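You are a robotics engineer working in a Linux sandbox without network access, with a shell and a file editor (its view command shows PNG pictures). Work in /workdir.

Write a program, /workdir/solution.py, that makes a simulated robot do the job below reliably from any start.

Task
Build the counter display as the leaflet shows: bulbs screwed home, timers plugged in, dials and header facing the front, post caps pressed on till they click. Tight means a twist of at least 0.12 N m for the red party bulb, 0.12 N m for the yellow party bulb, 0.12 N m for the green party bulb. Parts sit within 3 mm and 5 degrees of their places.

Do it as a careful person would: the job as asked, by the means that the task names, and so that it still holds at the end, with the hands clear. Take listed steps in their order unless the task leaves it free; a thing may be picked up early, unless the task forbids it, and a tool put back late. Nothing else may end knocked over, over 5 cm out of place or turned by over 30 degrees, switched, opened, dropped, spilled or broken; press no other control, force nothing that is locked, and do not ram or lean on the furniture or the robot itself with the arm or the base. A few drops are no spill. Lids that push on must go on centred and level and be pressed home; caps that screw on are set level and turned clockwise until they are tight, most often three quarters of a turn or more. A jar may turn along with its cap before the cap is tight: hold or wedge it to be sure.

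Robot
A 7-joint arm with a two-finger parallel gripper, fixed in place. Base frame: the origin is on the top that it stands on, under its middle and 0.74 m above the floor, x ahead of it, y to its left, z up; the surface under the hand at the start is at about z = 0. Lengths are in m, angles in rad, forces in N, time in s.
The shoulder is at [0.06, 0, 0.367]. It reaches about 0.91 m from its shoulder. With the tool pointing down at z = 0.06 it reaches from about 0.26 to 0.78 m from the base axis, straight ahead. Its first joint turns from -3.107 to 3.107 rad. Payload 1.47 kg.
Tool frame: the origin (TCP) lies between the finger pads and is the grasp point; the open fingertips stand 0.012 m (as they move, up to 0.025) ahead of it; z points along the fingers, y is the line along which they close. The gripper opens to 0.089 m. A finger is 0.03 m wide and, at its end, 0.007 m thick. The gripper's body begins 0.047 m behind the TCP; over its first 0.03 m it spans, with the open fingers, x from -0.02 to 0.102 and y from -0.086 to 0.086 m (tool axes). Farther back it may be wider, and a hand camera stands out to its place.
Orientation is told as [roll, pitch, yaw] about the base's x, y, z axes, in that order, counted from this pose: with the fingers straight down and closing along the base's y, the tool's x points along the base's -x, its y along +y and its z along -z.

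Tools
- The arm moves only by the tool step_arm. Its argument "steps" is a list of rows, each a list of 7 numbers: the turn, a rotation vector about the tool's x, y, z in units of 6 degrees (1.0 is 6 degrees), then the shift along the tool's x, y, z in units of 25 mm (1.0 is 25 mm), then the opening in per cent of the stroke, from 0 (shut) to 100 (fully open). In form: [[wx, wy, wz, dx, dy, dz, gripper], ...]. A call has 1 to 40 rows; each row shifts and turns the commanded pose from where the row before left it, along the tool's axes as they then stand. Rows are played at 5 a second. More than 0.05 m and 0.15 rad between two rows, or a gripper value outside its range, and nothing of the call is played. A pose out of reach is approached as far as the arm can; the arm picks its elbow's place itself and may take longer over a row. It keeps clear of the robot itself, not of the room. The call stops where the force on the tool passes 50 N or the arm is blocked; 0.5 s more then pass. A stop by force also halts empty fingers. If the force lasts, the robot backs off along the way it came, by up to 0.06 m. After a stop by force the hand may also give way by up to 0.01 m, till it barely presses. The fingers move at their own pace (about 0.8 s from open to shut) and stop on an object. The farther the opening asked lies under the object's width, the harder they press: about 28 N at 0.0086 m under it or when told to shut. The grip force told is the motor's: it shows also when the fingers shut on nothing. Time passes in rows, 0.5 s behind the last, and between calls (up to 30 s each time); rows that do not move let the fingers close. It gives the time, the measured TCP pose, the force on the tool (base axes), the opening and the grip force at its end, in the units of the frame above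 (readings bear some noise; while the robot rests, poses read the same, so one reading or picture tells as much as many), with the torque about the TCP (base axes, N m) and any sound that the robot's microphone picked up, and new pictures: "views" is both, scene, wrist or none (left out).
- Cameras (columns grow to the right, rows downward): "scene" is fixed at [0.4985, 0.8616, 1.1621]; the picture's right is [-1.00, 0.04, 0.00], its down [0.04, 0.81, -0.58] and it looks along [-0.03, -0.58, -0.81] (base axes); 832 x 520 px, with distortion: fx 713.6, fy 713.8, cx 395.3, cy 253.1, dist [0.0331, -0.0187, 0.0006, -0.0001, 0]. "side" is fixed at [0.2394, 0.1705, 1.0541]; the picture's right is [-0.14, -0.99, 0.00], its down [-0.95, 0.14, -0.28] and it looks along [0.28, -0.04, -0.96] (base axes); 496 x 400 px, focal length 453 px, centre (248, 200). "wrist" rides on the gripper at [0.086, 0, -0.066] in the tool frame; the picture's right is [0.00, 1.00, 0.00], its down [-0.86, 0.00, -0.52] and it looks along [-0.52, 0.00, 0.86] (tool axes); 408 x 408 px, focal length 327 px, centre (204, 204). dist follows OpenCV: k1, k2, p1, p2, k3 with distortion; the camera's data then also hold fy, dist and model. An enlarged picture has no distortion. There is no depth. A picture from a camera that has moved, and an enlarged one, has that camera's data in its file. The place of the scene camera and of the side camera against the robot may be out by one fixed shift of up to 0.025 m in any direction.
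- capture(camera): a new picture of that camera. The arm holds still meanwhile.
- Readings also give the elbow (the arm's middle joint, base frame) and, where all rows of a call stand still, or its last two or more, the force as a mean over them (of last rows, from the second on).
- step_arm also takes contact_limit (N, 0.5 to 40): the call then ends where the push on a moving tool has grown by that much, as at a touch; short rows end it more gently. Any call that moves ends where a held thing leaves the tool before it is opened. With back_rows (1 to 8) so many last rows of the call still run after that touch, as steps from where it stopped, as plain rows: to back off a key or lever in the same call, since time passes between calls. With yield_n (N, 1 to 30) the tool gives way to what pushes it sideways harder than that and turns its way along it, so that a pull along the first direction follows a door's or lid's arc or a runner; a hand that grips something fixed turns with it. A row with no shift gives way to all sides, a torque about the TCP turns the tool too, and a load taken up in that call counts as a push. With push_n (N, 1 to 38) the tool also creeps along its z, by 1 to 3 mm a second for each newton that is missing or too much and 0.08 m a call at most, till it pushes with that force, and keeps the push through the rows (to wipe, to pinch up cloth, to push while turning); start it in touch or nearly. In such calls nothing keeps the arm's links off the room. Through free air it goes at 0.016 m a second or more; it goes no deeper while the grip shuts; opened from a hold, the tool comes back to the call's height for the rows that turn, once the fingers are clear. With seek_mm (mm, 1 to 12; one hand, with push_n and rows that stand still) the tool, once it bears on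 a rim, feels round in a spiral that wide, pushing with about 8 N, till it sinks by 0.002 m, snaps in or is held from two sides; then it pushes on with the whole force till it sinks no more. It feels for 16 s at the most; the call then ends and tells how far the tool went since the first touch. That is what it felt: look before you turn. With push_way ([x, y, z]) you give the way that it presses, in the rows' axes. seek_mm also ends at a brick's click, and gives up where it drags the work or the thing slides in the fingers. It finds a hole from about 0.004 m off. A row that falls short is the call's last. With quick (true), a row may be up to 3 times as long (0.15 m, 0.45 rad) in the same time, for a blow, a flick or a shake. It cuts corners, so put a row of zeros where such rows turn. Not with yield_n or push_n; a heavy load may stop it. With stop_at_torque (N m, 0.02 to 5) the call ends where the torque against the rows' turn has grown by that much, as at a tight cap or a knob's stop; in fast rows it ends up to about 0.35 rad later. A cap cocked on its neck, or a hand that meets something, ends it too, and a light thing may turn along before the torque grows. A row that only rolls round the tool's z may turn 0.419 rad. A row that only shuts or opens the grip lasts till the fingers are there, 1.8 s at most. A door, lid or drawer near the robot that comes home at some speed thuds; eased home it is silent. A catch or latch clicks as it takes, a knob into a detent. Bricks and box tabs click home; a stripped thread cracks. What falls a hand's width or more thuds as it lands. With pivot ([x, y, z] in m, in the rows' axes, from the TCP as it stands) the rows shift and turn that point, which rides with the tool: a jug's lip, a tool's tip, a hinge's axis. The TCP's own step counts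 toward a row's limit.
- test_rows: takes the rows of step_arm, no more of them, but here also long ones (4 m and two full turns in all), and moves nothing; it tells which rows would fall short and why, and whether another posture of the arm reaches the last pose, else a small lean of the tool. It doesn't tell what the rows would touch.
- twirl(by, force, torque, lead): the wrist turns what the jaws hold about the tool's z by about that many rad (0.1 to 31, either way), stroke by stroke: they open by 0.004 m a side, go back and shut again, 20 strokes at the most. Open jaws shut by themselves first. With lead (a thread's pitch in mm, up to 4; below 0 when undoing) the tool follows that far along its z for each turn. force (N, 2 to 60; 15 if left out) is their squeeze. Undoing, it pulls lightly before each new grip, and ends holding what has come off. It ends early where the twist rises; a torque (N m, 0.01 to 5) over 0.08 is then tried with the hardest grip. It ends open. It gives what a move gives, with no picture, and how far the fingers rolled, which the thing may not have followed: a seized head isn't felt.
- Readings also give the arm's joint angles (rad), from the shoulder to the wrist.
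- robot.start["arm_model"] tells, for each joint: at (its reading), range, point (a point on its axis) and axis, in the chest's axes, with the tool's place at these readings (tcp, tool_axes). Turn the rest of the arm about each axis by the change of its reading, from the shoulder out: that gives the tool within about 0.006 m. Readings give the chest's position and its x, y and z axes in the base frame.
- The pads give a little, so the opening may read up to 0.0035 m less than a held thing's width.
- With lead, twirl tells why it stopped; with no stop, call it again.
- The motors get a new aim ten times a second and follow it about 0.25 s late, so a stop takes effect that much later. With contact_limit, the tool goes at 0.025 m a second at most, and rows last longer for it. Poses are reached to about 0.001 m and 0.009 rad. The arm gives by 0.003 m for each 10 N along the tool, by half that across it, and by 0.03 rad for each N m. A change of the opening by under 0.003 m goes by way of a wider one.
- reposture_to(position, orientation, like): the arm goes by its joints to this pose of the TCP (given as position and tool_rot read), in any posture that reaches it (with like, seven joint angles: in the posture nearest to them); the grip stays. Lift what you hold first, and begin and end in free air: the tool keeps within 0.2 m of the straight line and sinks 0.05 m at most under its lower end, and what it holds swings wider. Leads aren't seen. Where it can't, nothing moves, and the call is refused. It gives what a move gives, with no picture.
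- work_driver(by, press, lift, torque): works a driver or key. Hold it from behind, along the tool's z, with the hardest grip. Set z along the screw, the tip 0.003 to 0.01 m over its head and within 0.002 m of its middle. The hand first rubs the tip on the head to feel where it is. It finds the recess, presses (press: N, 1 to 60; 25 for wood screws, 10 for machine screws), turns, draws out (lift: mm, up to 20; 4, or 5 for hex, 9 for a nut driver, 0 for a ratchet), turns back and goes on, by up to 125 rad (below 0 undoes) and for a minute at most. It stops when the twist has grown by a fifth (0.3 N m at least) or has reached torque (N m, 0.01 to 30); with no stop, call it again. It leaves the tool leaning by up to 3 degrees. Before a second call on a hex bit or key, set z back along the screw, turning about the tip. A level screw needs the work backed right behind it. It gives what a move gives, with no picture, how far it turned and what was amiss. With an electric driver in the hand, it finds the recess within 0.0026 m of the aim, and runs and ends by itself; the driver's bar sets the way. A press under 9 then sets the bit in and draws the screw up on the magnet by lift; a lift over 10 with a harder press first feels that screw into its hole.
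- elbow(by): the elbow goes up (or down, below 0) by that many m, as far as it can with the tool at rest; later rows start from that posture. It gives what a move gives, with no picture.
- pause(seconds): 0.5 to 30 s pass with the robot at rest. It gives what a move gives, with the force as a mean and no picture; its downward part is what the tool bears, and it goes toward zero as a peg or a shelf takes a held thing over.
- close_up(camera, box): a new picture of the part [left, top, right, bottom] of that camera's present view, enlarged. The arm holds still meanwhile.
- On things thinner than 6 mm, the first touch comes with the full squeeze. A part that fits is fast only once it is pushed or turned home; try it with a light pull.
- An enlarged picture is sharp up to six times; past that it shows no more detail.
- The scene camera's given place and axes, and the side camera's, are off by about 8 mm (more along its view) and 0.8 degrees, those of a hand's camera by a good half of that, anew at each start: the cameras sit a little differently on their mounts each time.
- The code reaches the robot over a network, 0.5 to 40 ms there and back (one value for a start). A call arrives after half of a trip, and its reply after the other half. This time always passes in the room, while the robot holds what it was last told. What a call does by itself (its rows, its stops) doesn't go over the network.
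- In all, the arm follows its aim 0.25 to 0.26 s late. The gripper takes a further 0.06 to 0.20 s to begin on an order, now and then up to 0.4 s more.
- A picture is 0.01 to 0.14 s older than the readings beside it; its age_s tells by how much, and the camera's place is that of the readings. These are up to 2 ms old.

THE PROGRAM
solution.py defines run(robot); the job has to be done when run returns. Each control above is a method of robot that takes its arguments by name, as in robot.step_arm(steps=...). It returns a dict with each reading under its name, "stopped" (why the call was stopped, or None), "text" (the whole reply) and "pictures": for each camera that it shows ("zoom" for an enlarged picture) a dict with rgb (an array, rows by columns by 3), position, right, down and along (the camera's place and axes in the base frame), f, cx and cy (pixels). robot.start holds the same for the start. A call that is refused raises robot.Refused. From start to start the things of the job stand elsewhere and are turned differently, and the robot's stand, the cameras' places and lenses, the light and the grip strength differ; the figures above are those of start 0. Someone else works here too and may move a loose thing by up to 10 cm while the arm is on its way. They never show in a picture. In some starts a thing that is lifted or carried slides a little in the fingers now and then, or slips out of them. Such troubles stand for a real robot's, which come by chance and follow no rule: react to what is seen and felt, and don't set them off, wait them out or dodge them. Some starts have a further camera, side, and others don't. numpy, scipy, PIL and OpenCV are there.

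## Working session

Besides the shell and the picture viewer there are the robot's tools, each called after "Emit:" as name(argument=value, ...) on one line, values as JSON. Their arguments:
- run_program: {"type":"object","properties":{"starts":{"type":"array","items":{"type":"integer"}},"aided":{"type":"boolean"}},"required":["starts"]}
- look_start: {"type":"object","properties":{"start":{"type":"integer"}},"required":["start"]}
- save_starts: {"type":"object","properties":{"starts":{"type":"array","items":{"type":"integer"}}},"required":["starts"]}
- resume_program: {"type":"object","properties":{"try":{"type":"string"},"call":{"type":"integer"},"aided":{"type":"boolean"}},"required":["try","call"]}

Start 0 reads:
time: 0.0
position: [0.3057, -0.2079, 0.2688]
tool_rot: [0.0, 0.0, 0.0]
force: [-0.4, 0.4, 0.5]
ft_torque: [-0.02, 0.0, -0.03]
finger_gap: 0.0886
grasp_force: 0.0
joint angles: [-0.784, -0.44, 0.08, 2.637, 0.042, 0.942, 2.405]
elbow: [0.0073, 0.058, 0.6534]
chest position: [0.0001, -0.0001, 0.367]
chest axes: [[1.0, -0.0002, 0.0], [0.0002, 1.0, 0.0], [0.0, 0.0, 1.0]]
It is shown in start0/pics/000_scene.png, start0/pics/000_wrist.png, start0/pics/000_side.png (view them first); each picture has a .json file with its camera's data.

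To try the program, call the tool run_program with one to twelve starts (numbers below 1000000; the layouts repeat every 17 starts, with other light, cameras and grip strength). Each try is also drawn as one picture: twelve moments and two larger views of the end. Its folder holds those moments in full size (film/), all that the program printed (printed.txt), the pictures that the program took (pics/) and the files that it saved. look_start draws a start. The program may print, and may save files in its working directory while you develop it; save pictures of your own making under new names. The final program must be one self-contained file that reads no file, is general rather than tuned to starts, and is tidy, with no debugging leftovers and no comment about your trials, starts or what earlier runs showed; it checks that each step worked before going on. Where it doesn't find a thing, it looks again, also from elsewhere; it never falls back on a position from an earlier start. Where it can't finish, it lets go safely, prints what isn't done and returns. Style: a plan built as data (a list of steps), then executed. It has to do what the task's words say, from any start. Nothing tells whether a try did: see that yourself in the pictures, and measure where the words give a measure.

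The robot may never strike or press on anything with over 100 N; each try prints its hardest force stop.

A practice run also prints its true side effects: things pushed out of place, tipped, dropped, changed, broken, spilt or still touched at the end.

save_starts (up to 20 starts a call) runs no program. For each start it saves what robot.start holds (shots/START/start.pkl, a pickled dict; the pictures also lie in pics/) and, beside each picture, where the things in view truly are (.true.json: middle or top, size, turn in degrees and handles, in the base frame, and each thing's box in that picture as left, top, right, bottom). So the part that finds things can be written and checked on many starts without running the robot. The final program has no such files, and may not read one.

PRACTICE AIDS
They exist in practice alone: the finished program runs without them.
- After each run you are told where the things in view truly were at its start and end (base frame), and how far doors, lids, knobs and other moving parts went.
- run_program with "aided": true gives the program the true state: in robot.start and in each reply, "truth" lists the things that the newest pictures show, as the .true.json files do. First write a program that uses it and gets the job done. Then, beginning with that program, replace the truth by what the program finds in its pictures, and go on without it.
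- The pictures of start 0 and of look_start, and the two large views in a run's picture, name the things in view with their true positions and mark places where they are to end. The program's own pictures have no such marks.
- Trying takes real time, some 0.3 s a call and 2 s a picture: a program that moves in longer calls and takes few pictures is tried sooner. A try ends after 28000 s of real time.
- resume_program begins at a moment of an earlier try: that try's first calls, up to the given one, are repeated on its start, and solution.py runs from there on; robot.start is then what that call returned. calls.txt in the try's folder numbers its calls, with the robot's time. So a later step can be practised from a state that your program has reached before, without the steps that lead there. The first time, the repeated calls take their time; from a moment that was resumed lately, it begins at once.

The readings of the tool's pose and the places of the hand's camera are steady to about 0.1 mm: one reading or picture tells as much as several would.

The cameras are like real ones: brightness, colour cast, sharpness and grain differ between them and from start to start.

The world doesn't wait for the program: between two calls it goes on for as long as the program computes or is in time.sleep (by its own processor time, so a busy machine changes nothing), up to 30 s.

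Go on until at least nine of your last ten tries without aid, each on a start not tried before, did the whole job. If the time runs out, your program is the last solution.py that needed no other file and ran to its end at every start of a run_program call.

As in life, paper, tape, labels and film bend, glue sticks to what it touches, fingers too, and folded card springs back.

```bash
cd /workdir; ls -laR . | head -50; for f in start0/pics/*.json; do echo $f; cat $f; echo; done; nproc; free -g; python3 -c "import cv2, scipy, numpy; print(cv2.__version__, scipy.__version__, numpy.__version__)"
```

```text
.:
total 16
drwxr-xr-x  4 agent agent 4096 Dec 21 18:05 .
drwxr-xr-x 22 root  root  4096 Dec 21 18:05 ..
drwxr-xr-x  2 agent agent 4096 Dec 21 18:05 pics
drwxr-xr-x  3 agent agent 4096 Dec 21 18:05 start0

./pics:
total 8
drwxr-xr-x 2 agent agent 4096 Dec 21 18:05 .
drwxr-xr-x 4 agent agent 4096 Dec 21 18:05 ..

./start0:
total 12
drwxr-xr-x 3 agent agent 4096 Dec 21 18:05 .
drwxr-xr-x 4 agent agent 4096 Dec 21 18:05 ..
drwxr-xr-x 2 agent agent 4096 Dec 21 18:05 pics

./start0/pics:
total 1080
drwxr-xr-x 2 agent agent   4096 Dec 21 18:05 .
drwxr-xr-x 3 agent agent   4096 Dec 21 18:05 ..
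-rw-r--r-- 1 agent agent    274 Jan  1  1970 000_scene.json
-rw-r--r-- 1 agent agent 553706 Jan  1  1970 000_scene.png
-rw-r--r-- 1 agent agent    199 Jan  1  1970 000_side.json
-rw-r--r-- 1 agent agent 312163 Jan  1  1970 000_side.png
-rw-r--r-- 1 agent agent    192 Jan  1  1970 000_wrist.json
-rw-r--r-- 1 agent agent 209891 Jan  1  1970 000_wrist.png
start0/pics/000_scene.json
{"position": [0.4985, 0.8616, 1.1621], "right": [-0.999, 0.044, 0.0], "down": [0.0358, 0.813, -0.5812], "along": [-0.0256, -0.5806, -0.8138], "f": 713.6, "cx": 395.3, "cy": 253.1, "fy": 713.8, "dist": [0.0331, -0.0187, 0.0006, -0.0001, 0], "model": "radial", "age_s": 0.129}
start0/pics/000_side.json
{"position": [0.2394, 0.1705, 1.0541], "right": [-0.1434, -0.9897, 0.0], "down": [-0.9502, 0.1376, -0.2795], "along": [0.2767, -0.0401, -0.9601], "f": 452.6, "cx": 248.0, "cy": 200.0, "age_s": 0.123}
start0/pics/000_wrist.json
{"position": [0.2195, -0.2073, 0.3357], "right": [-0.0, 1.0, -0.0001], "down": [0.8567, 0.0001, 0.5158], "along": [0.5158, -0.0, -0.8567], "f": 327.1, "cx": 204.0, "cy": 204.0, "age_s": 0.109}
2
               total        used        free      shared  buff/cache   available
Mem:               3           0           3           0           0           3
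Swap:              0           0           0
4.12.0 1.16.1 2.3.5
```

View /workdir/start0/pics/000_scene.png

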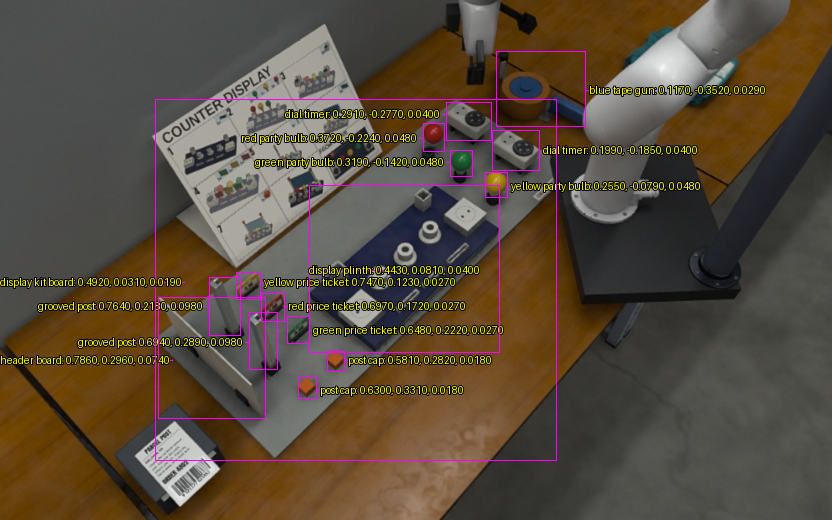

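View /workdir/start0/pics/000_wrist.png

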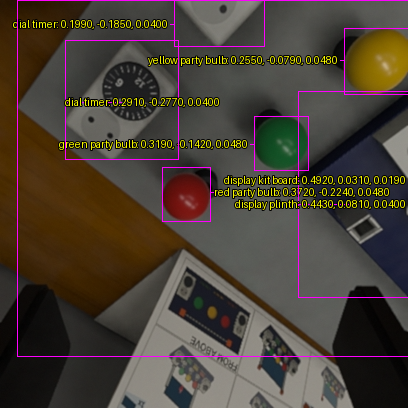

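View /workdir/start0/pics/000_side.png

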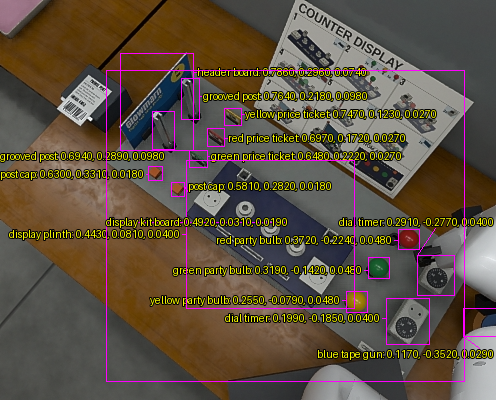

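Emit:
save_starts(starts=[0,1,2,3,4,5,6,7,8,9,10,11,12,13,14,15,16])

```text
shots/0: start.pkl, pics/000_scene.true.json, pics/000_wrist.true.json, pics/000_side.true.json
shots/1: start.pkl, pics/000_scene.true.json, pics/000_wrist.true.json, pics/000_side.true.json
shots/2: start.pkl, pics/000_scene.true.json, pics/000_wrist.true.json, pics/000_side.true.json
shots/3: start.pkl, pics/000_scene.true.json, pics/000_wrist.true.json, pics/000_side.true.json
shots/4: start.pkl, pics/000_scene.true.json, pics/000_wrist.true.json, pics/000_side.true.json
shots/5: start.pkl, pics/000_scene.true.json, pics/000_wrist.true.json, pics/000_side.true.json
shots/6: start.pkl, pics/000_scene.true.json, pics/000_wrist.true.json, pics/000_side.true.json
shots/7: start.pkl, pics/000_scene.true.json, pics/000_wrist.true.json, pics/000_side.true.json
shots/8: start.pkl, pics/000_scene.true.json, pics/000_wrist.true.json, pics/000_side.true.json
shots/9: start.pkl, pics/000_scene.true.json, pics/000_wrist.true.json, pics/000_side.true.json
shots/10: start.pkl, pics/000_scene.true.json, pics/000_wrist.true.json, pics/000_side.true.json
shots/11: start.pkl, pics/000_scene.true.json, pics/000_wrist.true.json, pics/000_side.true.json
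shots/12: start.pkl, pics/000_scene.true.json, pics/000_wrist.true.json, pics/000_side.true.json
shots/13: start.pkl, pics/000_scene.true.json, pics/000_wrist.true.json, pics/000_side.true.json
shots/14: start.pkl, pics/000_scene.true.json, pics/000_wrist.true.json, pics/000_side.true.json
shots/15: start.pkl, pics/000_scene.true.json, pics/000_wrist.true.json, pics/000_side.true.json
shots/16: start.pkl, pics/000_scene.true.json, pics/000_wrist.true.json, pics/000_side.true.json
```

```bash
cd /workdir; ls -R shots | head -40; cat shots/0/pics/*scene*.true.json
```

```text
shots:
0
1
10
11
12
13
14
15
16
2
3
4
5
6
7
8
9

shots/0:
pics
start.pkl

shots/0/pics:
000_scene.json
000_scene.png
000_scene.true.json
000_side.json
000_side.png
000_side.true.json
000_wrist.json
000_wrist.png
000_wrist.true.json

shots/1:
pics
start.pkl

shots/1/pics:
000_scene.json
{"time_s": 0.0, "things": [{"name": "grooved post", "centre": [0.694, 0.289, 0.098], "size": [0.016, 0.016, 0.177], "yaw": -135.0, "tilt": 0, "foot_top_z": [0.009, 0.186], "box": [249, 312, 277, 369]}, {"name": "grooved post", "centre": [0.764, 0.218, 0.098], "size": [0.016, 0.016, 0.177], "yaw": -135.0, "tilt": 0, "foot_top_z": [0.009, 0.186], "box": [209, 277, 240, 335]}, {"name": "header board", "centre": [0.786, 0.296, 0.074], "size": [0.238, 0.003, 0.13], "yaw": -45.0, "tilt": 0, "foot_top_z": [0.009, 0.139], "box": [158, 297, 265, 418]}, {"name": "red price ticket", "centre": [0.697, 0.172, 0.027], "size": [0.05, 0.003, 0.036], "yaw": -135.0, "tilt": 0, "foot_top_z": [0.009, 0.045], "box": [261, 293, 284, 321]}, {"name": "yellow price ticket", "centre": [0.747, 0.123, 0.027], "size": [0.05, 0.003, 0.036], "yaw": -135.0, "tilt": 0, "foot_top_z": [0.009, 0.045], "box": [236, 272, 260, 299]}, {"name": "green price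 ticket", "centre": [0.648, 0.222, 0.027], "size": [0.05, 0.003, 0.036], "yaw": -135.0, "tilt": 0, "foot_top_z": [0.009, 0.045], "box": [287, 316, 309, 343]}, {"name": "post cap", "centre": [0.63, 0.331, 0.018], "size": [0.023, 0.023, 0.018], "yaw": -135.0, "tilt": 0, "foot_top_z": [0.009, 0.027], "box": [298, 377, 316, 398]}, {"name": "post cap", "centre": [0.581, 0.282, 0.018], "size": [0.023, 0.023, 0.018], "yaw": -135.0, "tilt": 0, "foot_top_z": [0.009, 0.027], "box": [327, 351, 344, 371]}, {"name": "red party bulb", "centre": [0.372, -0.224, 0.048], "size": [0.045, 0.045, 0.078], "yaw": -34.0, "tilt": 0, "foot_top_z": [0.009, 0.087], "box": [423, 123, 444, 151]}, {"name": "yellow party bulb", "centre": [0.255, -0.079, 0.048], "size": [0.045, 0.045, 0.078], "yaw": -135.0, "tilt": 0, "foot_top_z": [0.009, 0.087], "box": [485, 172, 507, 197]}, {"name": "green party bulb", "centre": [0.319, -0.142, 0.048], "size": [0.045, 0.045, 0.078], "yaw": -135.0, "tilt": 0, "foot_top_z": [0.009, 0.087], "box": [450, 150, 472, 176]}, {"name": "dial timer", "centre": [0.199, -0.185, 0.04], "size": [0.052, 0.088, 0.056], "yaw": -135.0, "tilt": 0, "foot_top_z": [0.012, 0.068], "box": [492, 130, 539, 170]}, {"name": "dial timer", "centre": [0.291, -0.277, 0.04], "size": [0.052, 0.088, 0.056], "yaw": -135.0, "tilt": 0, "foot_top_z": [0.012, 0.068], "box": [446, 102, 491, 140]}, {"name": "blue tape gun", "centre": [0.117, -0.352, 0.029], "size": [0.307, 0.125, 0.058], "yaw": -43.0, "tilt": 0, "foot_top_z": [0.0, 0.058], "handles": [[0.037, -0.301, 0.029]], "box": [496, 51, 585, 126]}, {"name": "display plinth", "centre": [0.443, 0.081, 0.04], "size": [0.36, 0.17, 0.061], "yaw": -135.0, "tilt": 0, "foot_top_z": [0.009, 0.07], "box": [309, 185, 499, 352]}, {"name": "display kit board", "centre":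 [0.492, 0.031, 0.019], "size": [0.86, 0.33, 0.037], "yaw": -135.0, "tilt": 0, "foot_top_z": [0.0, 0.037], "box": [155, 99, 556, 460]}]}
```

```bash
cd /workdir; cat > /tmp/a.py <<'E'
import json,pickle,numpy as np
for s in range(17):
    T={}
    print('== start',s)
    st=pickle.load(open(f'shots/{s}/start.pkl','rb'))
    print(st['position'],st['tool_rot'],list(st['pictures']), st['pictures']['scene']['position'])
    th=json.load(open(f'shots/{s}/pics/000_scene.true.json'))['things']
    pl=[t for t in th if t['name']=='display plinth'][0]
    a=np.radians(pl['yaw']);R=np.array([[np.cos(a),np.sin(a)],[-np.sin(a),np.cos(a)]])
    for t in th:
        l=R@(np.array(t['centre'][:2])-pl['centre'][:2])
        if s<6 or 'plinth' in t['name']: print('  ',t['name'],t['centre'],t['size'],t['yaw'],'loc',l.round(3),(t['yaw']-pl['yaw']+180)%360-180)
st=pickle.load(open(f'shots/0/start.pkl','rb'))
for k,v in st.items():
    if k!='pictures': print(k,v)
print({k:v for k,v in st['pictures']['scene'].items() if k!='rgb'})
E
python3 /tmp/a.py
```

```text
== start 0
[0.3057, -0.2079, 0.2688] [0.0, 0.0, 0.0] ['scene', 'wrist', 'side'] [0.4985 0.8616 1.1621]
   grooved post [0.694, 0.289, 0.098] [0.016, 0.016, 0.177] -135.0 loc [-0.325  0.03 ] 0.0
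   grooved post [0.764, 0.218, 0.098] [0.016, 0.016, 0.177] -135.0 loc [-0.324  0.13 ] 0.0
   header board [0.786, 0.296, 0.074] [0.238, 0.003, 0.13] -45.0 loc [-0.395  0.091] 90.0
   red price ticket [0.697, 0.172, 0.027] [0.05, 0.003, 0.036] -135.0 loc [-0.244  0.115] 0.0
   yellow price ticket [0.747, 0.123, 0.027] [0.05, 0.003, 0.036] -135.0 loc [-0.245  0.185] 0.0
   green price ticket [0.648, 0.222, 0.027] [0.05, 0.003, 0.036] -135.0 loc [-0.245  0.045] 0.0
   post cap [0.63, 0.331, 0.018] [0.023, 0.023, 0.018] -135.0 loc [-0.309 -0.045] 0.0
   post cap [0.581, 0.282, 0.018] [0.023, 0.023, 0.018] -135.0 loc [-0.24  -0.045] 0.0
   red party bulb [0.372, -0.224, 0.048] [0.045, 0.045, 0.078] -34.0 loc [0.266 0.165] 101.0
   yellow party bulb [0.255, -0.079, 0.048] [0.045, 0.045, 0.078] -135.0 loc [ 0.246 -0.02 ] 0.0
   green party bulb [0.319, -0.142, 0.048] [0.045, 0.045, 0.078] -135.0 loc [0.245 0.07 ] 0.0
   dial timer [0.199, -0.185, 0.04] [0.052, 0.088, 0.056] -135.0 loc [0.361 0.016] 0.0
   dial timer [0.291, -0.277, 0.04] [0.052, 0.088, 0.056] -135.0 loc [0.361 0.146] 0.0
   blue tape gun [0.117, -0.352, 0.029] [0.307, 0.125, 0.058] -43.0 loc [0.537 0.076] 92.0
   display plinth [0.443, 0.081, 0.04] [0.36, 0.17, 0.061] -135.0 loc [0. 0.] 0.0
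   display kit board [0.492, 0.031, 0.019] [0.86, 0.33, 0.037] -135.0 loc [0.001 0.07 ] 0.0
== start 1
[0.4559, 0.0802, 0.3669] [0.0, 0.0, -0.002] ['scene', 'wrist', 'side'] [0.6463 0.871  1.1349]
   grooved post [0.694, 0.289, 0.098] [0.016, 0.016, 0.177] -135.0 loc [-0.325  0.03 ] 0.0
   grooved post [0.764, 0.218, 0.098] [0.016, 0.016, 0.177] -135.0 loc [-0.324  0.13 ] 0.0
   header board [0.786, 0.296, 0.074] [0.238, 0.003, 0.13] -45.0 loc [-0.395  0.091] 90.0
   red price ticket [0.697, 0.172, 0.027] [0.05, 0.003, 0.036] -135.0 loc [-0.244  0.115] 0.0
   yellow price ticket [0.747, 0.123, 0.027] [0.05, 0.003, 0.036] -135.0 loc [-0.245  0.185] 0.0
   green price ticket [0.648, 0.222, 0.027] [0.05, 0.003, 0.036] -135.0 loc [-0.245  0.045] 0.0
   post cap [0.63, 0.331, 0.018] [0.023, 0.023, 0.018] -135.0 loc [-0.309 -0.045] 0.0
   post cap [0.583, 0.262, 0.018] [0.023, 0.023, 0.018] -3.0 loc [-0.227 -0.029] 132.0
   red party bulb [0.378, -0.227, 0.048] [0.045, 0.045, 0.078] -43.0 loc [0.264 0.172] 92.0
   yellow party bulb [0.255, -0.079, 0.048] [0.045, 0.045, 0.078] -135.0 loc [ 0.246 -0.02 ] 0.0
   green party bulb [0.319, -0.142, 0.048] [0.045, 0.045, 0.078] -135.0 loc [0.245 0.07 ] 0.0
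   dial timer [0.199, -0.185, 0.04] [0.052, 0.088, 0.056] -135.0 loc [0.361 0.016] 0.0
   dial timer [0.291, -0.277, 0.04] [0.052, 0.088, 0.056] -135.0 loc [0.361 0.146] 0.0
   display plinth [0.443, 0.081, 0.04] [0.36, 0.17, 0.061] -135.0 loc [0. 0.] 0.0
   display kit board [0.492, 0.031, 0.019] [0.86, 0.33, 0.037] -135.0 loc [0.001 0.07 ] 0.0
   display leaflet [0.683, -0.16, 0.133] [0.42, 0.193, 0.265] -135.0 loc [0.001 0.34 ] 0.0
== start 2
[0.4501, 0.1082, 0.3226] [0.0, 0.0, 0.0] ['scene', 'wrist', 'side'] [0.0321 0.8584 0.6453]
   grooved post [0.286, 0.445, 0.098] [0.016, 0.016, 0.177] -90.0 loc [-0.325  0.03 ] 0.0
   grooved post [0.386, 0.445, 0.098] [0.016, 0.016, 0.177] -90.0 loc [-0.325  0.13 ] 0.0
   header board [0.346, 0.515, 0.074] [0.238, 0.003, 0.13] 0.0 loc [-0.395  0.09 ] 90.0
   red price ticket [0.371, 0.365, 0.027] [0.05, 0.003, 0.036] -90.0 loc [-0.245  0.115] 0.0
   yellow price ticket [0.441, 0.365, 0.027] [0.05, 0.003, 0.036] -90.0 loc [-0.245  0.185] 0.0
   green price ticket [0.301, 0.365, 0.027] [0.05, 0.003, 0.036] -90.0 loc [-0.245  0.045] 0.0
   post cap [0.211, 0.43, 0.018] [0.023, 0.023, 0.018] -90.0 loc [-0.31  -0.045] 0.0
   post cap [0.206, 0.375, 0.018] [0.023, 0.023, 0.018] 6.0 loc [-0.255 -0.05 ] 96.0
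   red party bulb [0.425, -0.144, 0.048] [0.045, 0.045, 0.078] -33.0 loc [0.264 0.169] 57.0
   yellow party bulb [0.236, -0.125, 0.048] [0.045, 0.045, 0.078] -90.0 loc [ 0.245 -0.02 ] 0.0
   green party bulb [0.326, -0.125, 0.048] [0.045, 0.045, 0.078] -90.0 loc [0.245 0.07 ] 0.0
   dial timer [0.271, -0.24, 0.04] [0.052, 0.088, 0.056] -90.0 loc [0.36  0.015] 0.0
   dial timer [0.395, -0.255, 0.04] [0.052, 0.088, 0.056] -45.0 loc [0.375 0.139] 45.0
   display leaflet [0.596, 0.12, 0.133] [0.42, 0.193, 0.265] -90.0 loc [0.   0.34] 0.0
   display kit board [0.326, 0.12, 0.019] [0.86, 0.33, 0.037] -90.0 loc [0.   0.07] 0.0
   display plinth [0.256, 0.12, 0.04] [0.36, 0.17, 0.061] -90.0 loc [0. 0.] 0.0
== start 3
[0.0361, 0.422, 0.3667] [0.0, 0.0, 0.0] ['scene', 'wrist', 'side'] [-0.1301  1.135   1.0466]
   grooved post [0.286, 0.645, 0.098] [0.016, 0.016, 0.177] -90.0 loc [-0.325  0.03 ] 0.0
   grooved post [0.386, 0.645, 0.098] [0.016, 0.016, 0.177] -90.0 loc [-0.325  0.13 ] 0.0
   header board [0.346, 0.715, 0.074] [0.238, 0.003, 0.13] 0.0 loc [-0.395  0.09 ] 90.0
   red price ticket [0.371, 0.565, 0.027] [0.05, 0.003, 0.036] -90.0 loc [-0.245  0.115] 0.0
   yellow price ticket [0.441, 0.565, 0.027] [0.05, 0.003, 0.036] -90.0 loc [-0.245  0.185] 0.0
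   green price ticket [0.301, 0.565, 0.027] [0.05, 0.003, 0.036] -90.0 loc [-0.245  0.045] 0.0
   post cap [0.211, 0.63, 0.018] [0.023, 0.023, 0.018] -90.0 loc [-0.31  -0.045] 0.0
   post cap [0.211, 0.56, 0.018] [0.023, 0.023, 0.018] -90.0 loc [-0.24  -0.045] 0.0
   red party bulb [0.436, 0.068, 0.048] [0.045, 0.045, 0.078] 159.0 loc [0.252 0.18 ] -111.0
   yellow party bulb [0.236, 0.08, 0.048] [0.045, 0.045, 0.078] -89.0 loc [ 0.24 -0.02] 1.0
   green party bulb [0.326, 0.075, 0.048] [0.045, 0.045, 0.078] -90.0 loc [0.245 0.07 ] 0.0
   dial timer [0.254, 0.032, 0.035] [0.052, 0.088, 0.056] 126.0 loc [ 0.288 -0.002] -144.0
   dial timer [0.398, -0.031, 0.04] [0.052, 0.088, 0.056] 12.0 loc [0.351 0.142] 102.0
   display plinth [0.256, 0.32, 0.04] [0.36, 0.17, 0.061] -90.0 loc [0. 0.] 0.0
== start 4
[0.3936, 0.217, 0.361] [0.0, 0.0, 0.0] ['scene', 'wrist', 'side'] [-0.1538  0.9941  0.9641]
   grooved post [0.286, 0.445, 0.098] [0.016, 0.016, 0.177] -90.0 loc [-0.325  0.03 ] 0.0
   grooved post [0.386, 0.445, 0.098] [0.016, 0.016, 0.177] -90.0 loc [-0.325  0.13 ] 0.0
   header board [0.346, 0.515, 0.074] [0.238, 0.003, 0.13] 0.0 loc [-0.395  0.09 ] 90.0
   red price ticket [0.371, 0.365, 0.027] [0.05, 0.003, 0.036] -90.0 loc [-0.245  0.115] 0.0
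   yellow price ticket [0.441, 0.365, 0.027] [0.05, 0.003, 0.036] -90.0 loc [-0.245  0.185] 0.0
   green price ticket [0.301, 0.365, 0.027] [0.05, 0.003, 0.036] -90.0 loc [-0.245  0.045] 0.0
   post cap [0.218, 0.443, 0.018] [0.023, 0.023, 0.018] 75.0 loc [-0.323 -0.038] 165.0
   post cap [0.22, 0.342, 0.018] [0.023, 0.023, 0.018] -111.0 loc [-0.222 -0.036] -21.0
   red party bulb [0.416, -0.125, 0.048] [0.045, 0.045, 0.078] -90.0 loc [0.245 0.16 ] 0.0
   yellow party bulb [0.236, -0.125, 0.048] [0.045, 0.045, 0.078] -90.0 loc [ 0.245 -0.02 ] 0.0
   green party bulb [0.326, -0.125, 0.048] [0.045, 0.045, 0.078] -90.0 loc [0.245 0.07 ] 0.0
   dial timer [0.271, -0.24, 0.04] [0.052, 0.088, 0.056] -90.0 loc [0.36  0.015] 0.0
   dial timer [0.39, -0.213, 0.036] [0.052, 0.088, 0.056] 171.0 loc [0.333 0.134] -99.0
   display leaflet [0.597, 0.118, 0.133] [0.42, 0.193, 0.265] -90.0 loc [0.002 0.341] 0.0
   display plinth [0.256, 0.12, 0.04] [0.36, 0.17, 0.061] -90.0 loc [0. 0.] 0.0
   display kit board [0.326, 0.12, 0.019] [0.86, 0.33, 0.037] -90.0 loc [0.   0.07] 0.0
== start 5
[0.4629, 0.1335, 0.3419] [0.0, 0.0, 0.0] ['scene', 'wrist', 'side'] [0.7803 0.7954 0.6135]
   grooved post [0.694, 0.289, 0.098] [0.016, 0.016, 0.177] -135.0 loc [-0.325  0.03 ] 0.0
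   grooved post [0.764, 0.218, 0.098] [0.016, 0.016, 0.177] -135.0 loc [-0.324  0.13 ] 0.0
   header board [0.786, 0.296, 0.074] [0.238, 0.003, 0.13] -45.0 loc [-0.395  0.091] 90.0
   red price ticket [0.697, 0.172, 0.027] [0.05, 0.003, 0.036] -135.0 loc [-0.244  0.115] 0.0
   yellow price ticket [0.747, 0.123, 0.027] [0.05, 0.003, 0.036] -135.0 loc [-0.245  0.185] 0.0
   green price ticket [0.648, 0.222, 0.027] [0.05, 0.003, 0.036] -135.0 loc [-0.245  0.045] 0.0
   post cap [0.63, 0.332, 0.018] [0.023, 0.023, 0.018] -135.0 loc [-0.31  -0.045] 0.0
   post cap [0.581, 0.282, 0.018] [0.023, 0.023, 0.018] -135.0 loc [-0.24  -0.045] 0.0
   red party bulb [0.372, -0.225, 0.048] [0.045, 0.045, 0.078] -149.0 loc [0.267 0.166] -14.0
   yellow party bulb [0.255, -0.079, 0.048] [0.045, 0.045, 0.078] -135.0 loc [ 0.246 -0.02 ] 0.0
   green party bulb [0.319, -0.142, 0.048] [0.045, 0.045, 0.078] -135.0 loc [0.245 0.07 ] 0.0
   dial timer [0.199, -0.185, 0.04] [0.052, 0.088, 0.056] -135.0 loc [0.361 0.016] 0.0
   dial timer [0.291, -0.277, 0.04] [0.052, 0.088, 0.056] -135.0 loc [0.361 0.146] 0.0
   display plinth [0.443, 0.081, 0.04] [0.36, 0.17, 0.061] -135.0 loc [0. 0.] 0.0
   display kit board [0.492, 0.031, 0.019] [0.86, 0.33, 0.037] -135.0 loc [0.001 0.07 ] 0.0
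   display leaflet [0.683, -0.16, 0.133] [0.42, 0.193, 0.265] -135.0 loc [0.001 0.34 ] 0.0
== start 6
[0.4592, -0.0594, 0.2988] [0.0, 0.0, 0.0] ['scene', 'wrist', 'side'] [0.7864 1.0444 0.8495]
   display plinth [0.407, 0.045, 0.04] [0.36, 0.17, 0.061] -135.0 loc [0. 0.] 0.0
== start 7
[0.471, -0.251, 0.2714] [0.0, 0.0, 0.0] ['scene', 'wrist', 'side'] [-0.2043 -0.7554  1.193 ]
   display plinth [0.256, -0.18, 0.04] [0.36, 0.17, 0.061] -90.0 loc [0. 0.] 0.0
== start 8
[0.2534, 0.2603, 0.3021] [0.0, 0.0, 0.0] ['scene', 'wrist', 'side'] [0.5803 0.746  0.7754]
   display plinth [0.443, 0.081, 0.04] [0.36, 0.17, 0.061] -135.0 loc [0. 0.] 0.0
== start 9
[0.4408, -0.1413, 0.3139] [0.0, 0.0, 0.0] ['scene', 'wrist', 'side'] [0.8022 0.7072 0.7183]
   display plinth [0.443, 0.081, 0.04] [0.36, 0.17, 0.061] -135.0 loc [0. 0.] 0.0
== start 10
[0.3239, 0.3158, 0.2933] [0.0, 0.0, 0.0] ['scene', 'wrist', 'side'] [0.623  0.6402 0.8408]
   display plinth [0.407, 0.045, 0.04] [0.36, 0.17, 0.061] -135.0 loc [0. 0.] 0.0
== start 11
[0.4617, 0.0323, 0.3277] [0.0, 0.0, -0.002] ['scene', 'wrist', 'side'] [0.6942 0.7021 0.7197]
   display plinth [0.407, 0.045, 0.04] [0.36, 0.17, 0.061] -135.0 loc [0. 0.] 0.0
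== start 12
[0.0237, 0.4284, 0.2854] [0.0, 0.0, 0.0] ['scene', 'wrist', 'side'] [-0.1532  1.3094  0.8432]
   display plinth [0.256, 0.32, 0.04] [0.36, 0.17, 0.061] -90.0 loc [0. 0.] 0.0
== start 13
[0.2992, 0.3402, 0.3008] [0.0, 0.0, 0.0] ['scene', 'wrist', 'side'] [-0.1344  1.104   1.0818]
   display plinth [0.256, 0.32, 0.04] [0.36, 0.17, 0.061] -90.0 loc [0. 0.] 0.0
== start 14
[0.4388, 0.304, 0.3401] [0.0, 0.0, 0.0] ['scene', 'wrist', 'side'] [-0.0049  0.6854  0.7208]Traceback (most recent call last):
  File "/tmp/a.py", line 8, in <module>
    pl=[t for t in th if t['name']=='display plinth'][0]
       ~~~~~~~~~~~~~~~~~~~~~~~~~~~~~~~~~~~~~~~~~~~~~~^^^
IndexError: list index out of range
```

```bash
cd /workdir; cat > /tmp/a.py <<'E'
import json,pickle,numpy as np,glob
for s in range(17):
    T={}
    print('== start',s)
    st=pickle.load(open(f'shots/{s}/start.pkl','rb'))
    th=[]
    for f in glob.glob(f'shots/{s}/pics/*.true.json'):
        for t in json.load(open(f))['things']:
            if not any(u['name']==t['name'] and u['centre']==t['centre'] for u in th): th.append(t)
    pl=[t for t in th if t['name']=='display plinth'][0]
    print(st['position'],pl['centre'],pl['yaw'],len(th))
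    a=np.radians(pl['yaw']);R=np.array([[np.cos(a),np.sin(a)],[-np.sin(a),np.cos(a)]])
    for t in th:
        l=R@(np.array(t['centre'][:2])-pl['centre'][:2])
        if s>=6 and any(k in t['name'] for k in ('cap','bulb','timer')) or not any(k in t['name'] for k in ('cap','bulb','timer','post','header','ticket','display')): print('  ',t['name'],t['centre'][2],t['tilt'],'loc',l.round(3),(t['yaw']-pl['yaw']+180)%360-180)
st=pickle.load(open(f'shots/0/start.pkl','rb'))
for k,v in st.items():
    if k!='pictures': print(k,v)
print({k:v for k,v in st['pictures']['scene'].items() if k!='rgb'})
E
python3 /tmp/a.py
python3 - <<'E'
from PIL import Image
for cam,w,h,n in (('scene',624,390,3),):
    for part in range(2):
        im=Image.new('RGB',(w*3,h*3))
        for i in range(9):
            s=part*9+i
            if s>16: break
            im.paste(Image.open(f'/workdir/shots/{s}/pics/000_{cam}.png').resize((w,h)),(i%3*w,i//3*h))
        im.save(f'/tmp/m{part}.png')
E
```

```text
== start 0
[0.3057, -0.2079, 0.2688] [0.443, 0.081, 0.04] -135.0 16
   blue tape gun 0.029 0 loc [0.537 0.076] 92.0
== start 1
[0.4559, 0.0802, 0.3669] [0.443, 0.081, 0.04] -135.0 16
== start 2
[0.4501, 0.1082, 0.3226] [0.256, 0.12, 0.04] -90.0 16
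== start 3
[0.0361, 0.422, 0.3667] [0.256, 0.32, 0.04] -90.0 14
== start 4
[0.3936, 0.217, 0.361] [0.256, 0.12, 0.04] -90.0 16
== start 5
[0.4629, 0.1335, 0.3419] [0.443, 0.081, 0.04] -135.0 16
== start 6
[0.4592, -0.0594, 0.2988] [0.407, 0.045, 0.04] -135.0 16
   post cap 0.018 0 loc [-0.31  -0.045] 0.0
   post cap 0.018 0 loc [-0.231 -0.035] 95.0
   red party bulb 0.048 0 loc [0.245 0.16 ] 0.0
   yellow party bulb 0.048 0 loc [ 0.245 -0.02 ] 0.0
   green party bulb 0.048 0 loc [0.245 0.071] 0.0
   dial timer 0.04 0 loc [0.36  0.015] 0.0
   dial timer 0.04 0 loc [0.355 0.153] 146.0
== start 7
[0.471, -0.251, 0.2714] [0.256, -0.18, 0.04] -90.0 16
   post cap 0.018 0 loc [-0.31  -0.045] 0.0
   post cap 0.018 0 loc [-0.24  -0.045] 0.0
   red party bulb 0.048 0 loc [0.245 0.16 ] 0.0
   yellow party bulb 0.048 0 loc [ 0.262 -0.002] -51.0
   green party bulb 0.048 0 loc [0.245 0.07 ] 0.0
   dial timer 0.04 0 loc [0.36  0.015] 0.0
   dial timer 0.04 0 loc [0.36  0.145] 0.0
== start 8
[0.2534, 0.2603, 0.3021] [0.443, 0.081, 0.04] -135.0 15
   post cap 0.018 0 loc [-0.309 -0.045] 0.0
   post cap 0.018 0 loc [-0.24  -0.045] 0.0
   red party bulb 0.048 0 loc [0.231 0.18 ] 24.0
   yellow party bulb 0.048 0 loc [ 0.231 -0.004] 152.0
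   green party bulb 0.048 0 loc [0.245 0.07 ] 0.0
   dial timer 0.038 24 loc [0.368 0.019] 85.0
   dial timer 0.04 0 loc [0.361 0.146] 0.0
== start 9
[0.4408, -0.1413, 0.3139] [0.443, 0.081, 0.04] -135.0 16
   post cap 0.018 0 loc [-0.309 -0.045] 0.0
   post cap 0.018 0 loc [-0.246 -0.027] -4.0
   red party bulb 0.048 0 loc [0.245 0.161] 0.0
   yellow party bulb 0.048 0 loc [ 0.246 -0.02 ] 0.0
   green party bulb 0.048 0 loc [0.245 0.07 ] 0.0
   dial timer 0.04 0 loc [0.361 0.016] 0.0
   dial timer 0.04 0 loc [0.361 0.146] 0.0
== start 10
[0.3239, 0.3158, 0.2933] [0.407, 0.045, 0.04] -135.0 14
   post cap 0.018 0 loc [-0.31  -0.045] 0.0
   post cap 0.018 0 loc [-0.24  -0.045] 0.0
   red party bulb 0.048 7 loc [0.234 0.175] -122.0
   yellow party bulb 0.048 0 loc [ 0.245 -0.02 ] 0.0
   green party bulb 0.048 0 loc [0.245 0.071] 0.0
   dial timer 0.04 0 loc [0.36  0.015] 0.0
   dial timer 0.04 0 loc [0.354 0.156] -32.0
== start 11
[0.4617, 0.0323, 0.3277] [0.407, 0.045, 0.04] -135.0 16
   post cap 0.018 0 loc [-0.31  -0.045] 0.0
   post cap 0.018 0 loc [-0.24  -0.045] 0.0
   red party bulb 0.048 0 loc [0.245 0.16 ] 0.0
   yellow party bulb 0.048 0 loc [ 0.245 -0.02 ] 0.0
   green party bulb 0.048 0 loc [0.225 0.065] 150.0
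   dial timer 0.04 0 loc [0.36  0.015] 0.0
   dial timer 0.038 24 loc [0.361 0.146] -85.0
== start 12
[0.0237, 0.4284, 0.2854] [0.256, 0.32, 0.04] -90.0 15
   post cap 0.018 0 loc [-0.31  -0.045] 0.0
   post cap 0.018 0 loc [-0.24  -0.045] 0.0
   red party bulb 0.048 0 loc [0.245 0.16 ] 0.0
   yellow party bulb 0.048 0 loc [ 0.245 -0.02 ] 0.0
   green party bulb 0.048 0 loc [0.245 0.07 ] 0.0
   dial timer 0.035 24 loc [0.319 0.025] -153.0
   dial timer 0.04 0 loc [0.348 0.154] -167.0
== start 13
[0.2992, 0.3402, 0.3008] [0.256, 0.32, 0.04] -90.0 16
   post cap 0.018 0 loc [-0.31  -0.045] 0.0
   post cap 0.018 0 loc [-0.222 -0.03 ] 170.0
   red party bulb 0.048 0 loc [0.238 0.18 ] 0.0
   yellow party bulb 0.048 0 loc [ 0.245 -0.02 ] 0.0
   green party bulb 0.048 0 loc [0.225 0.066] -34.0
   dial timer 0.035 24 loc [0.32  0.027] -91.0
   dial timer 0.036 23 loc [0.337 0.153] 114.0
== start 14Traceback (most recent call last):
  File "/tmp/a.py", line 10, in <module>
    pl=[t for t in th if t['name']=='display plinth'][0]
       ~~~~~~~~~~~~~~~~~~~~~~~~~~~~~~~~~~~~~~~~~~~~~~^^^
IndexError: list index out of range
```

View /tmp/m0.png

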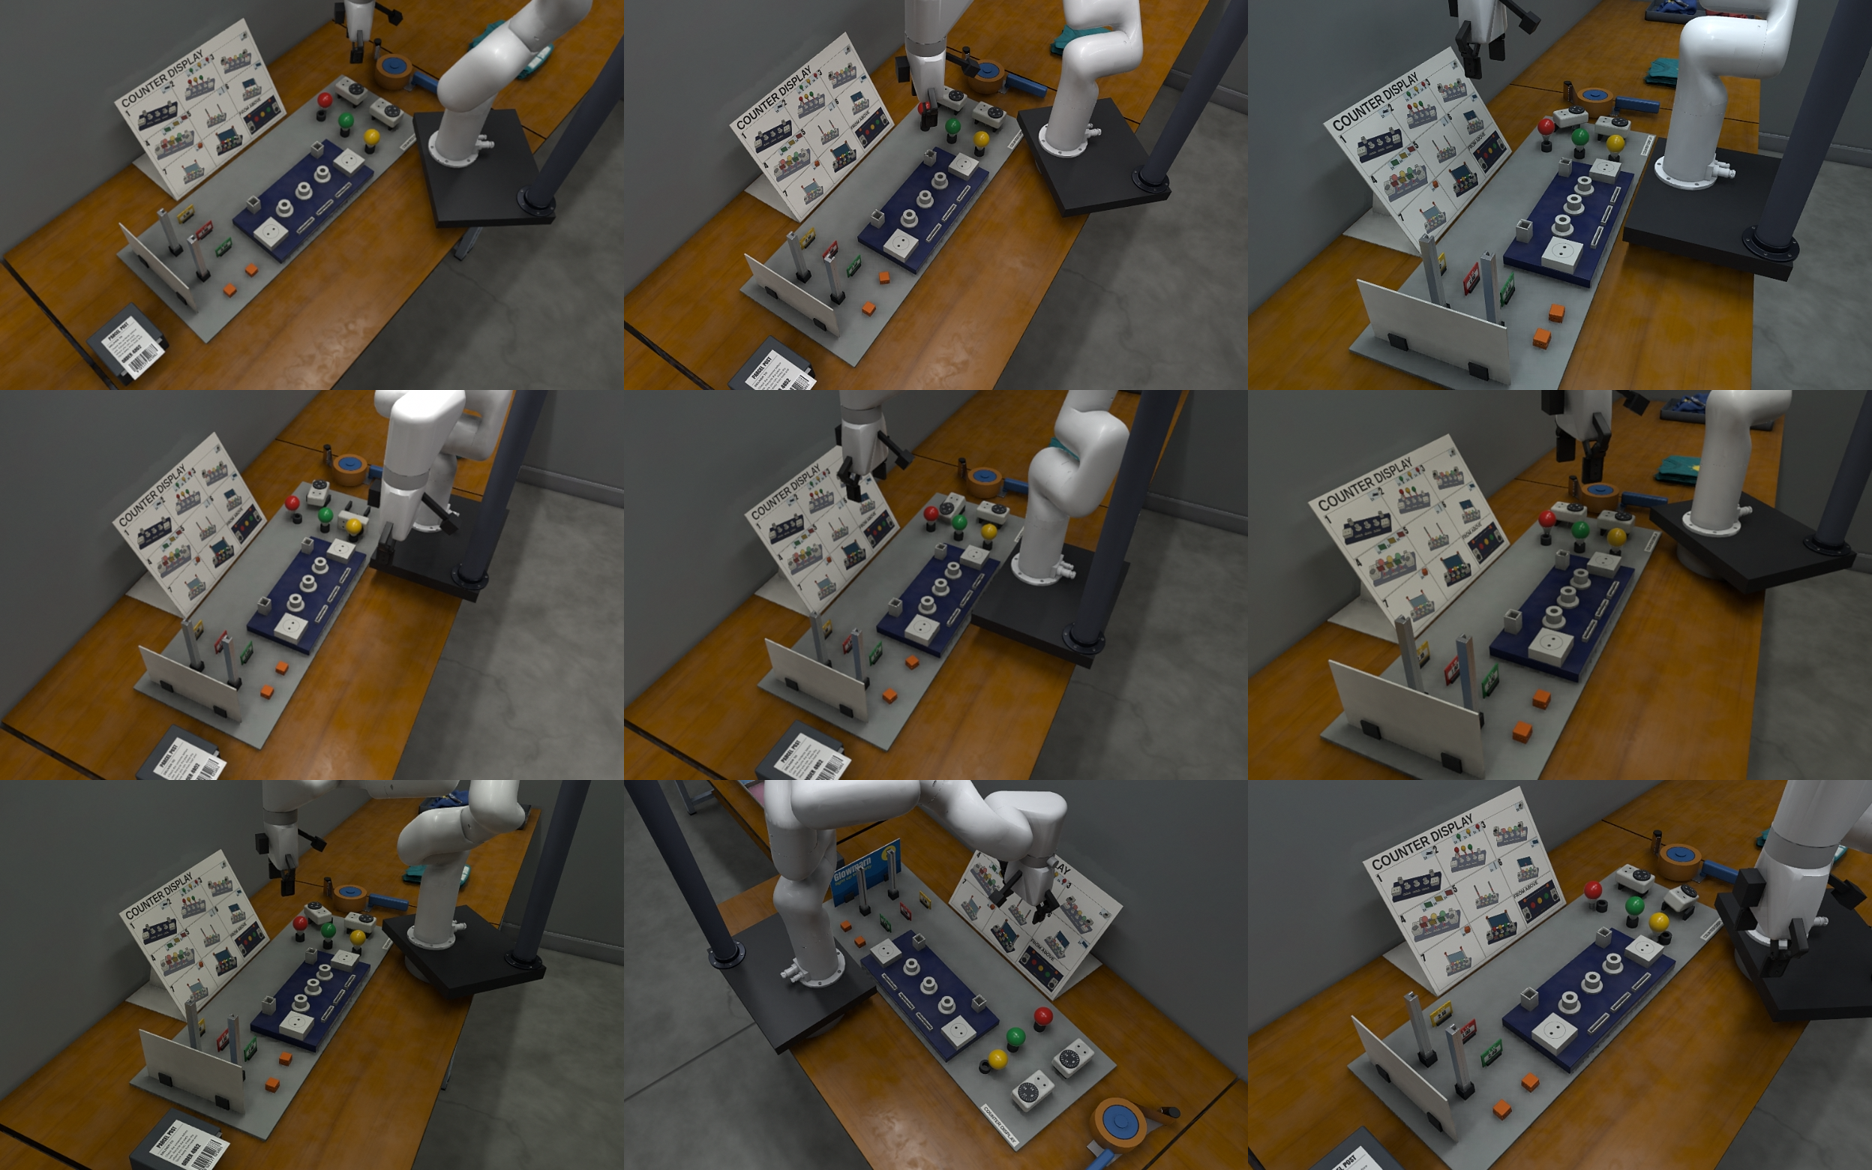

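View /tmp/m1.png

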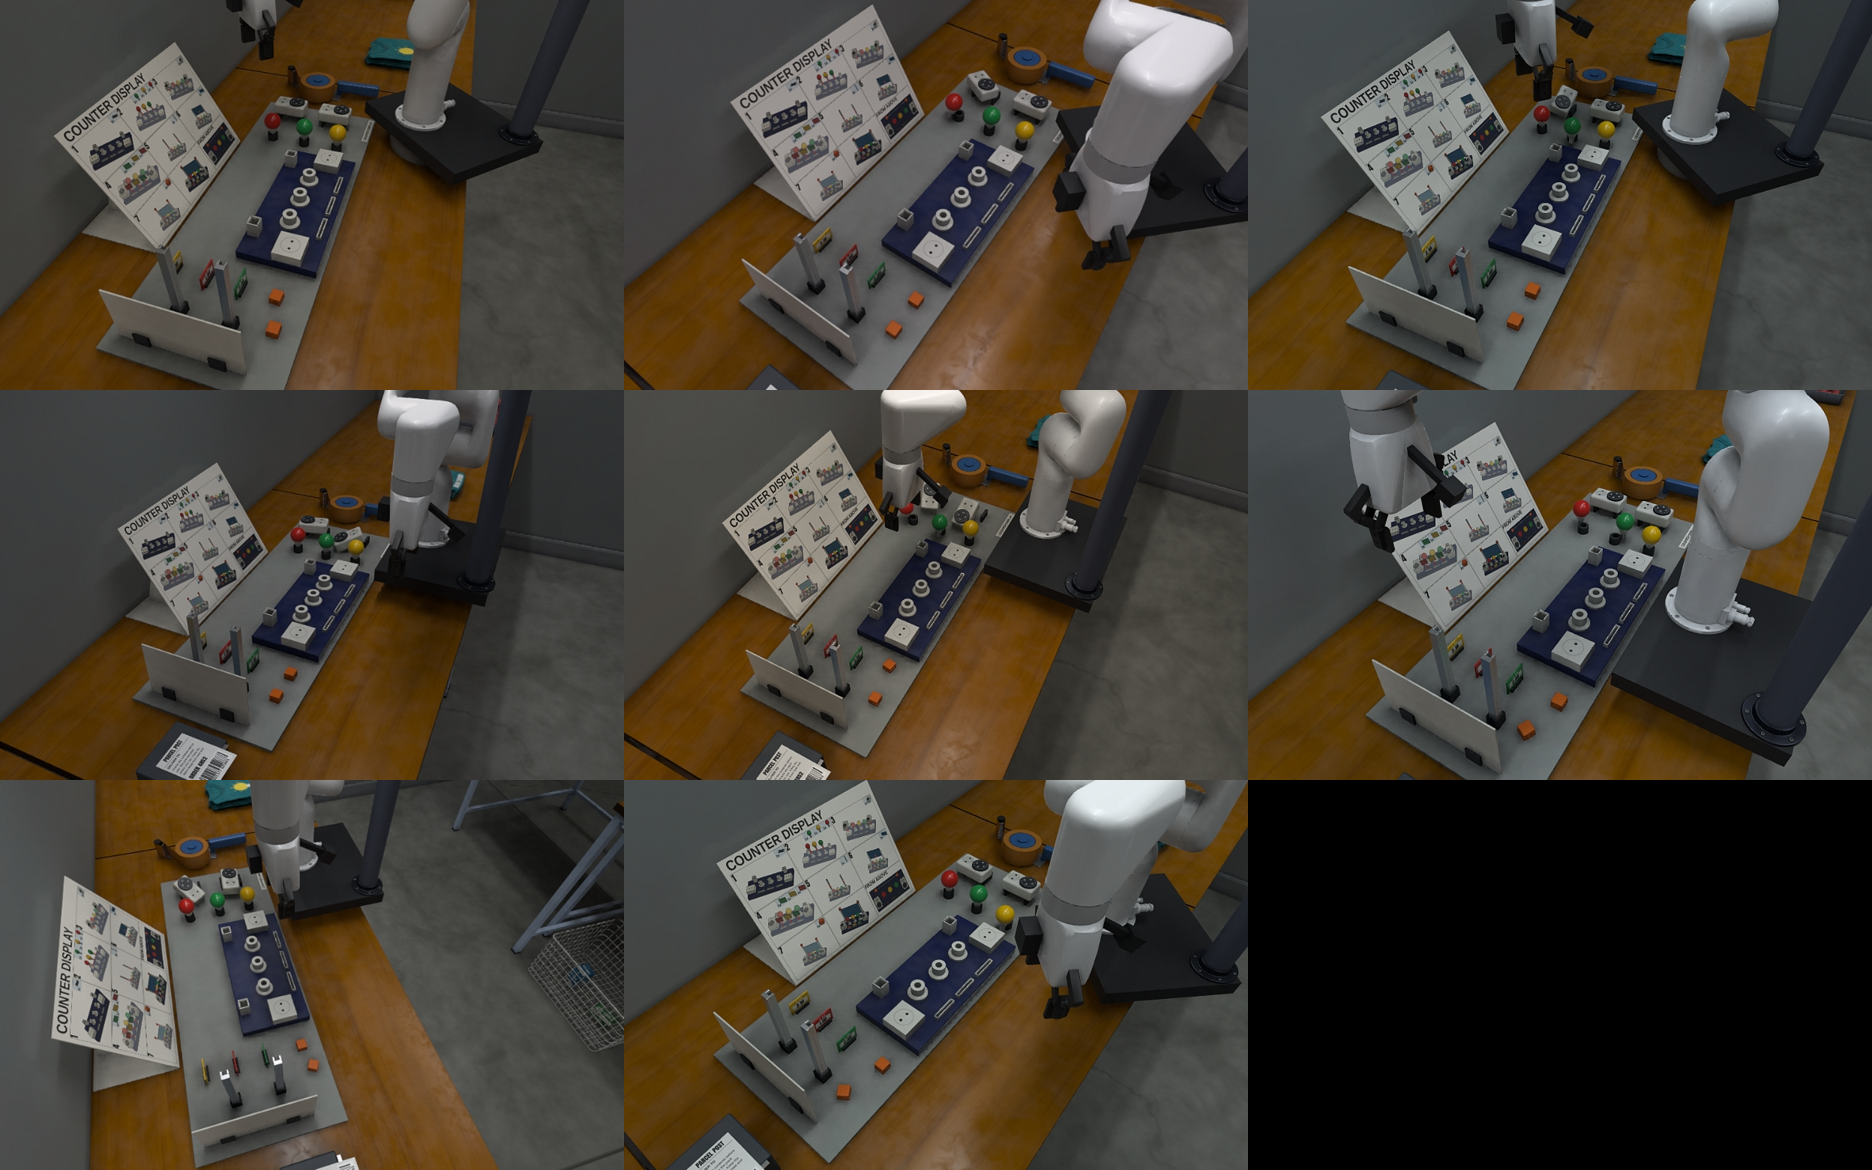

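```bash
cd /workdir; sed -i "s/pl=\[t for t in th if t\['name'\]=='display plinth'\]\[0\]/pl=([t for t in th if t['name']=='display plinth']+[dict(centre=[0.256,0.12,0],yaw=-90)])[0]/; s/range(17)/range(14,17)/" /tmp/a.py; python3 /tmp/a.py
cat > solution.py <<'E'
import numpy as np
from PIL import Image
def run(robot):
    def cu(cam,box,name):
        r=robot.close_up(camera=cam,box=box)
        p=r['pictures']['zoom']
        Image.fromarray(p['rgb']).save(name+'.png')
        print(name,p['rgb'].shape,{k:v for k,v in p.items() if k!='rgb'})
        return r
    r=cu('scene',[160,0,420,260],'leaf')
    print(r)
    cu('scene',[190,70,320,200],'leaf1')
    cu('scene',[270,10,400,140],'leaf2')
    cu('scene',[290,90,420,220],'leaf3')
    cu('scene',[210,140,340,270],'leaf4')
    cu('scene',[300,180,540,420],'pl')
E
```

```text
== start 14
[0.4388, 0.304, 0.3401] [0.256, 0.12, 0] -90 16
   post cap 0.018 0 loc [-0.216 -0.025] -27.0
   post cap 0.018 0 loc [-0.14  -0.045] 0.0
   red party bulb 0.048 0 loc [0.361 0.176] 132.0
   yellow party bulb 0.048 0 loc [ 0.345 -0.02 ] 0.0
   green party bulb 0.048 0 loc [0.364 0.056] 137.0
   dial timer 0.04 0 loc [0.46  0.015] 0.0
   dial timer 0.04 0 loc [0.46  0.145] 0.0
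   shipping label 0.075 0 loc [-0.445 -0.013] 0.0
   label feeder 0.038 0 loc [-0.445  0.013] 0.0
== start 15
[0.2035, 0.3683, 0.3283] [0.256, 0.32, 0.04] -90.0 15
   post cap 0.018 0 loc [-0.296 -0.057] -119.0
   post cap 0.018 0 loc [-0.24  -0.045] 0.0
   red party bulb 0.048 0 loc [0.245 0.16 ] 0.0
   yellow party bulb 0.048 0 loc [ 0.245 -0.02 ] 0.0
   green party bulb 0.048 0 loc [0.245 0.07 ] 0.0
   dial timer 0.038 6 loc [0.336 0.019] 85.0
   dial timer 0.035 24 loc [0.335 0.148] 128.0
== start 16
[0.3345, 0.3351, 0.3085] [0.443, 0.081, 0.04] -135.0 14
   post cap 0.018 0 loc [-0.325 -0.027] 125.0
   post cap 0.018 0 loc [-0.24  -0.045] 0.0
   red party bulb 0.048 0 loc [0.245 0.161] 0.0
   yellow party bulb 0.048 0 loc [ 0.223 -0.021] 75.0
   green party bulb 0.048 0 loc [0.245 0.07 ] 0.0
   dial timer 0.04 0 loc [0.361 0.016] 0.0
   dial timer 0.04 0 loc [0.343 0.149] -3.0
stopped None
text time: 0.0
position: [0.3057, -0.2079, 0.2688]
tool_rot: [0.0, 0.0, 0.0]
force: [-0.4, 0.4, 0.5]
ft_torque: [-0.02, 0.0, -0.03]
finger_gap: 0.0886
grasp_force: 0.0
joint angles: [-0.784, -0.44, 0.08, 2.637, 0.042, 0.942, 2.405]
elbow: [0.0073, 0.058, 0.6534]
chest position: [0.0001, -0.0001, 0.367]
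chest axes: [[1.0, -0.0002, 0.0], [0.0002, 1.0, 0.0], [0.0, 0.0, 1.0]]
time 0.0
position [0.3057, -0.2079, 0.2688]
tool_rot [0.0, 0.0, 0.0]
force [-0.4, 0.4, 0.5]
ft_torque [-0.02, 0.0, -0.03]
finger_gap 0.0886
grasp_force 0.0
joint angles [-0.784, -0.44, 0.08, 2.637, 0.042, 0.942, 2.405]
elbow [0.0073, 0.058, 0.6534]
chest position [0.0001, -0.0001, 0.367]
chest axes [[1.0, -0.0002, 0.0], [0.0002, 1.0, 0.0], [0.0, 0.0, 1.0]]
arm_model {'at': [-0.78435, -0.43895, 0.08029, 2.63789, 0.04224, 0.94178, 2.40524], 'range': [[-3.05433, 3.05433], [-2.02458, 2.05949], [-3.05433, 3.05433], [-0.05236, 3.15905], [-3.05433, 3.05433], [-1.65806, 3.10669], [-3.05433, 3.05433]], 'point': [[0.06, 0.0, 0.0], [0.06, 0.0, 0.0], [-0.0282, 0.088, 0.2653], [0.0083, 0.0575, 0.2875], [0.2495, -0.1567, 0.1486], [0.2495, -0.1567, 0.1486], [0.3058, -0.2078, 0.0516]], 'axis': [[0.0, 0.0, 1.0], [0.7064, 0.7079, 0.0], [-0.3009, 0.3002, 0.9052], [0.6528, 0.7568, -0.0341], [0.5991, -0.5432, -0.5883], [0.6717, 0.7408, 0.0], [0.0, 0.0, -1.0]], 'slides': [False, False, False, False, False, False, False], 'tcp': [0.3058, -0.2078, -0.0982], 'tool_axes': [[-1.0, 0.0002, 0.0], [0.0002, 1.0, 0.0], [0.0, 0.0, -1.0]]}
{'position': array([0.4985, 0.8616, 1.1621]), 'right': array([-0.999,  0.044,  0.   ]), 'down': array([ 0.0358,  0.813 , -0.5812]), 'along': array([-0.0256, -0.5806, -0.8138]), 'f': 713.6, 'cx': 395.3, 'cy': 253.1, 'fy': 713.8, 'dist': array([ 0.0331, -0.0187,  0.0006, -0.0001,  0.    ]), 'model': 'radial', 'age_s': 0.129}
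```

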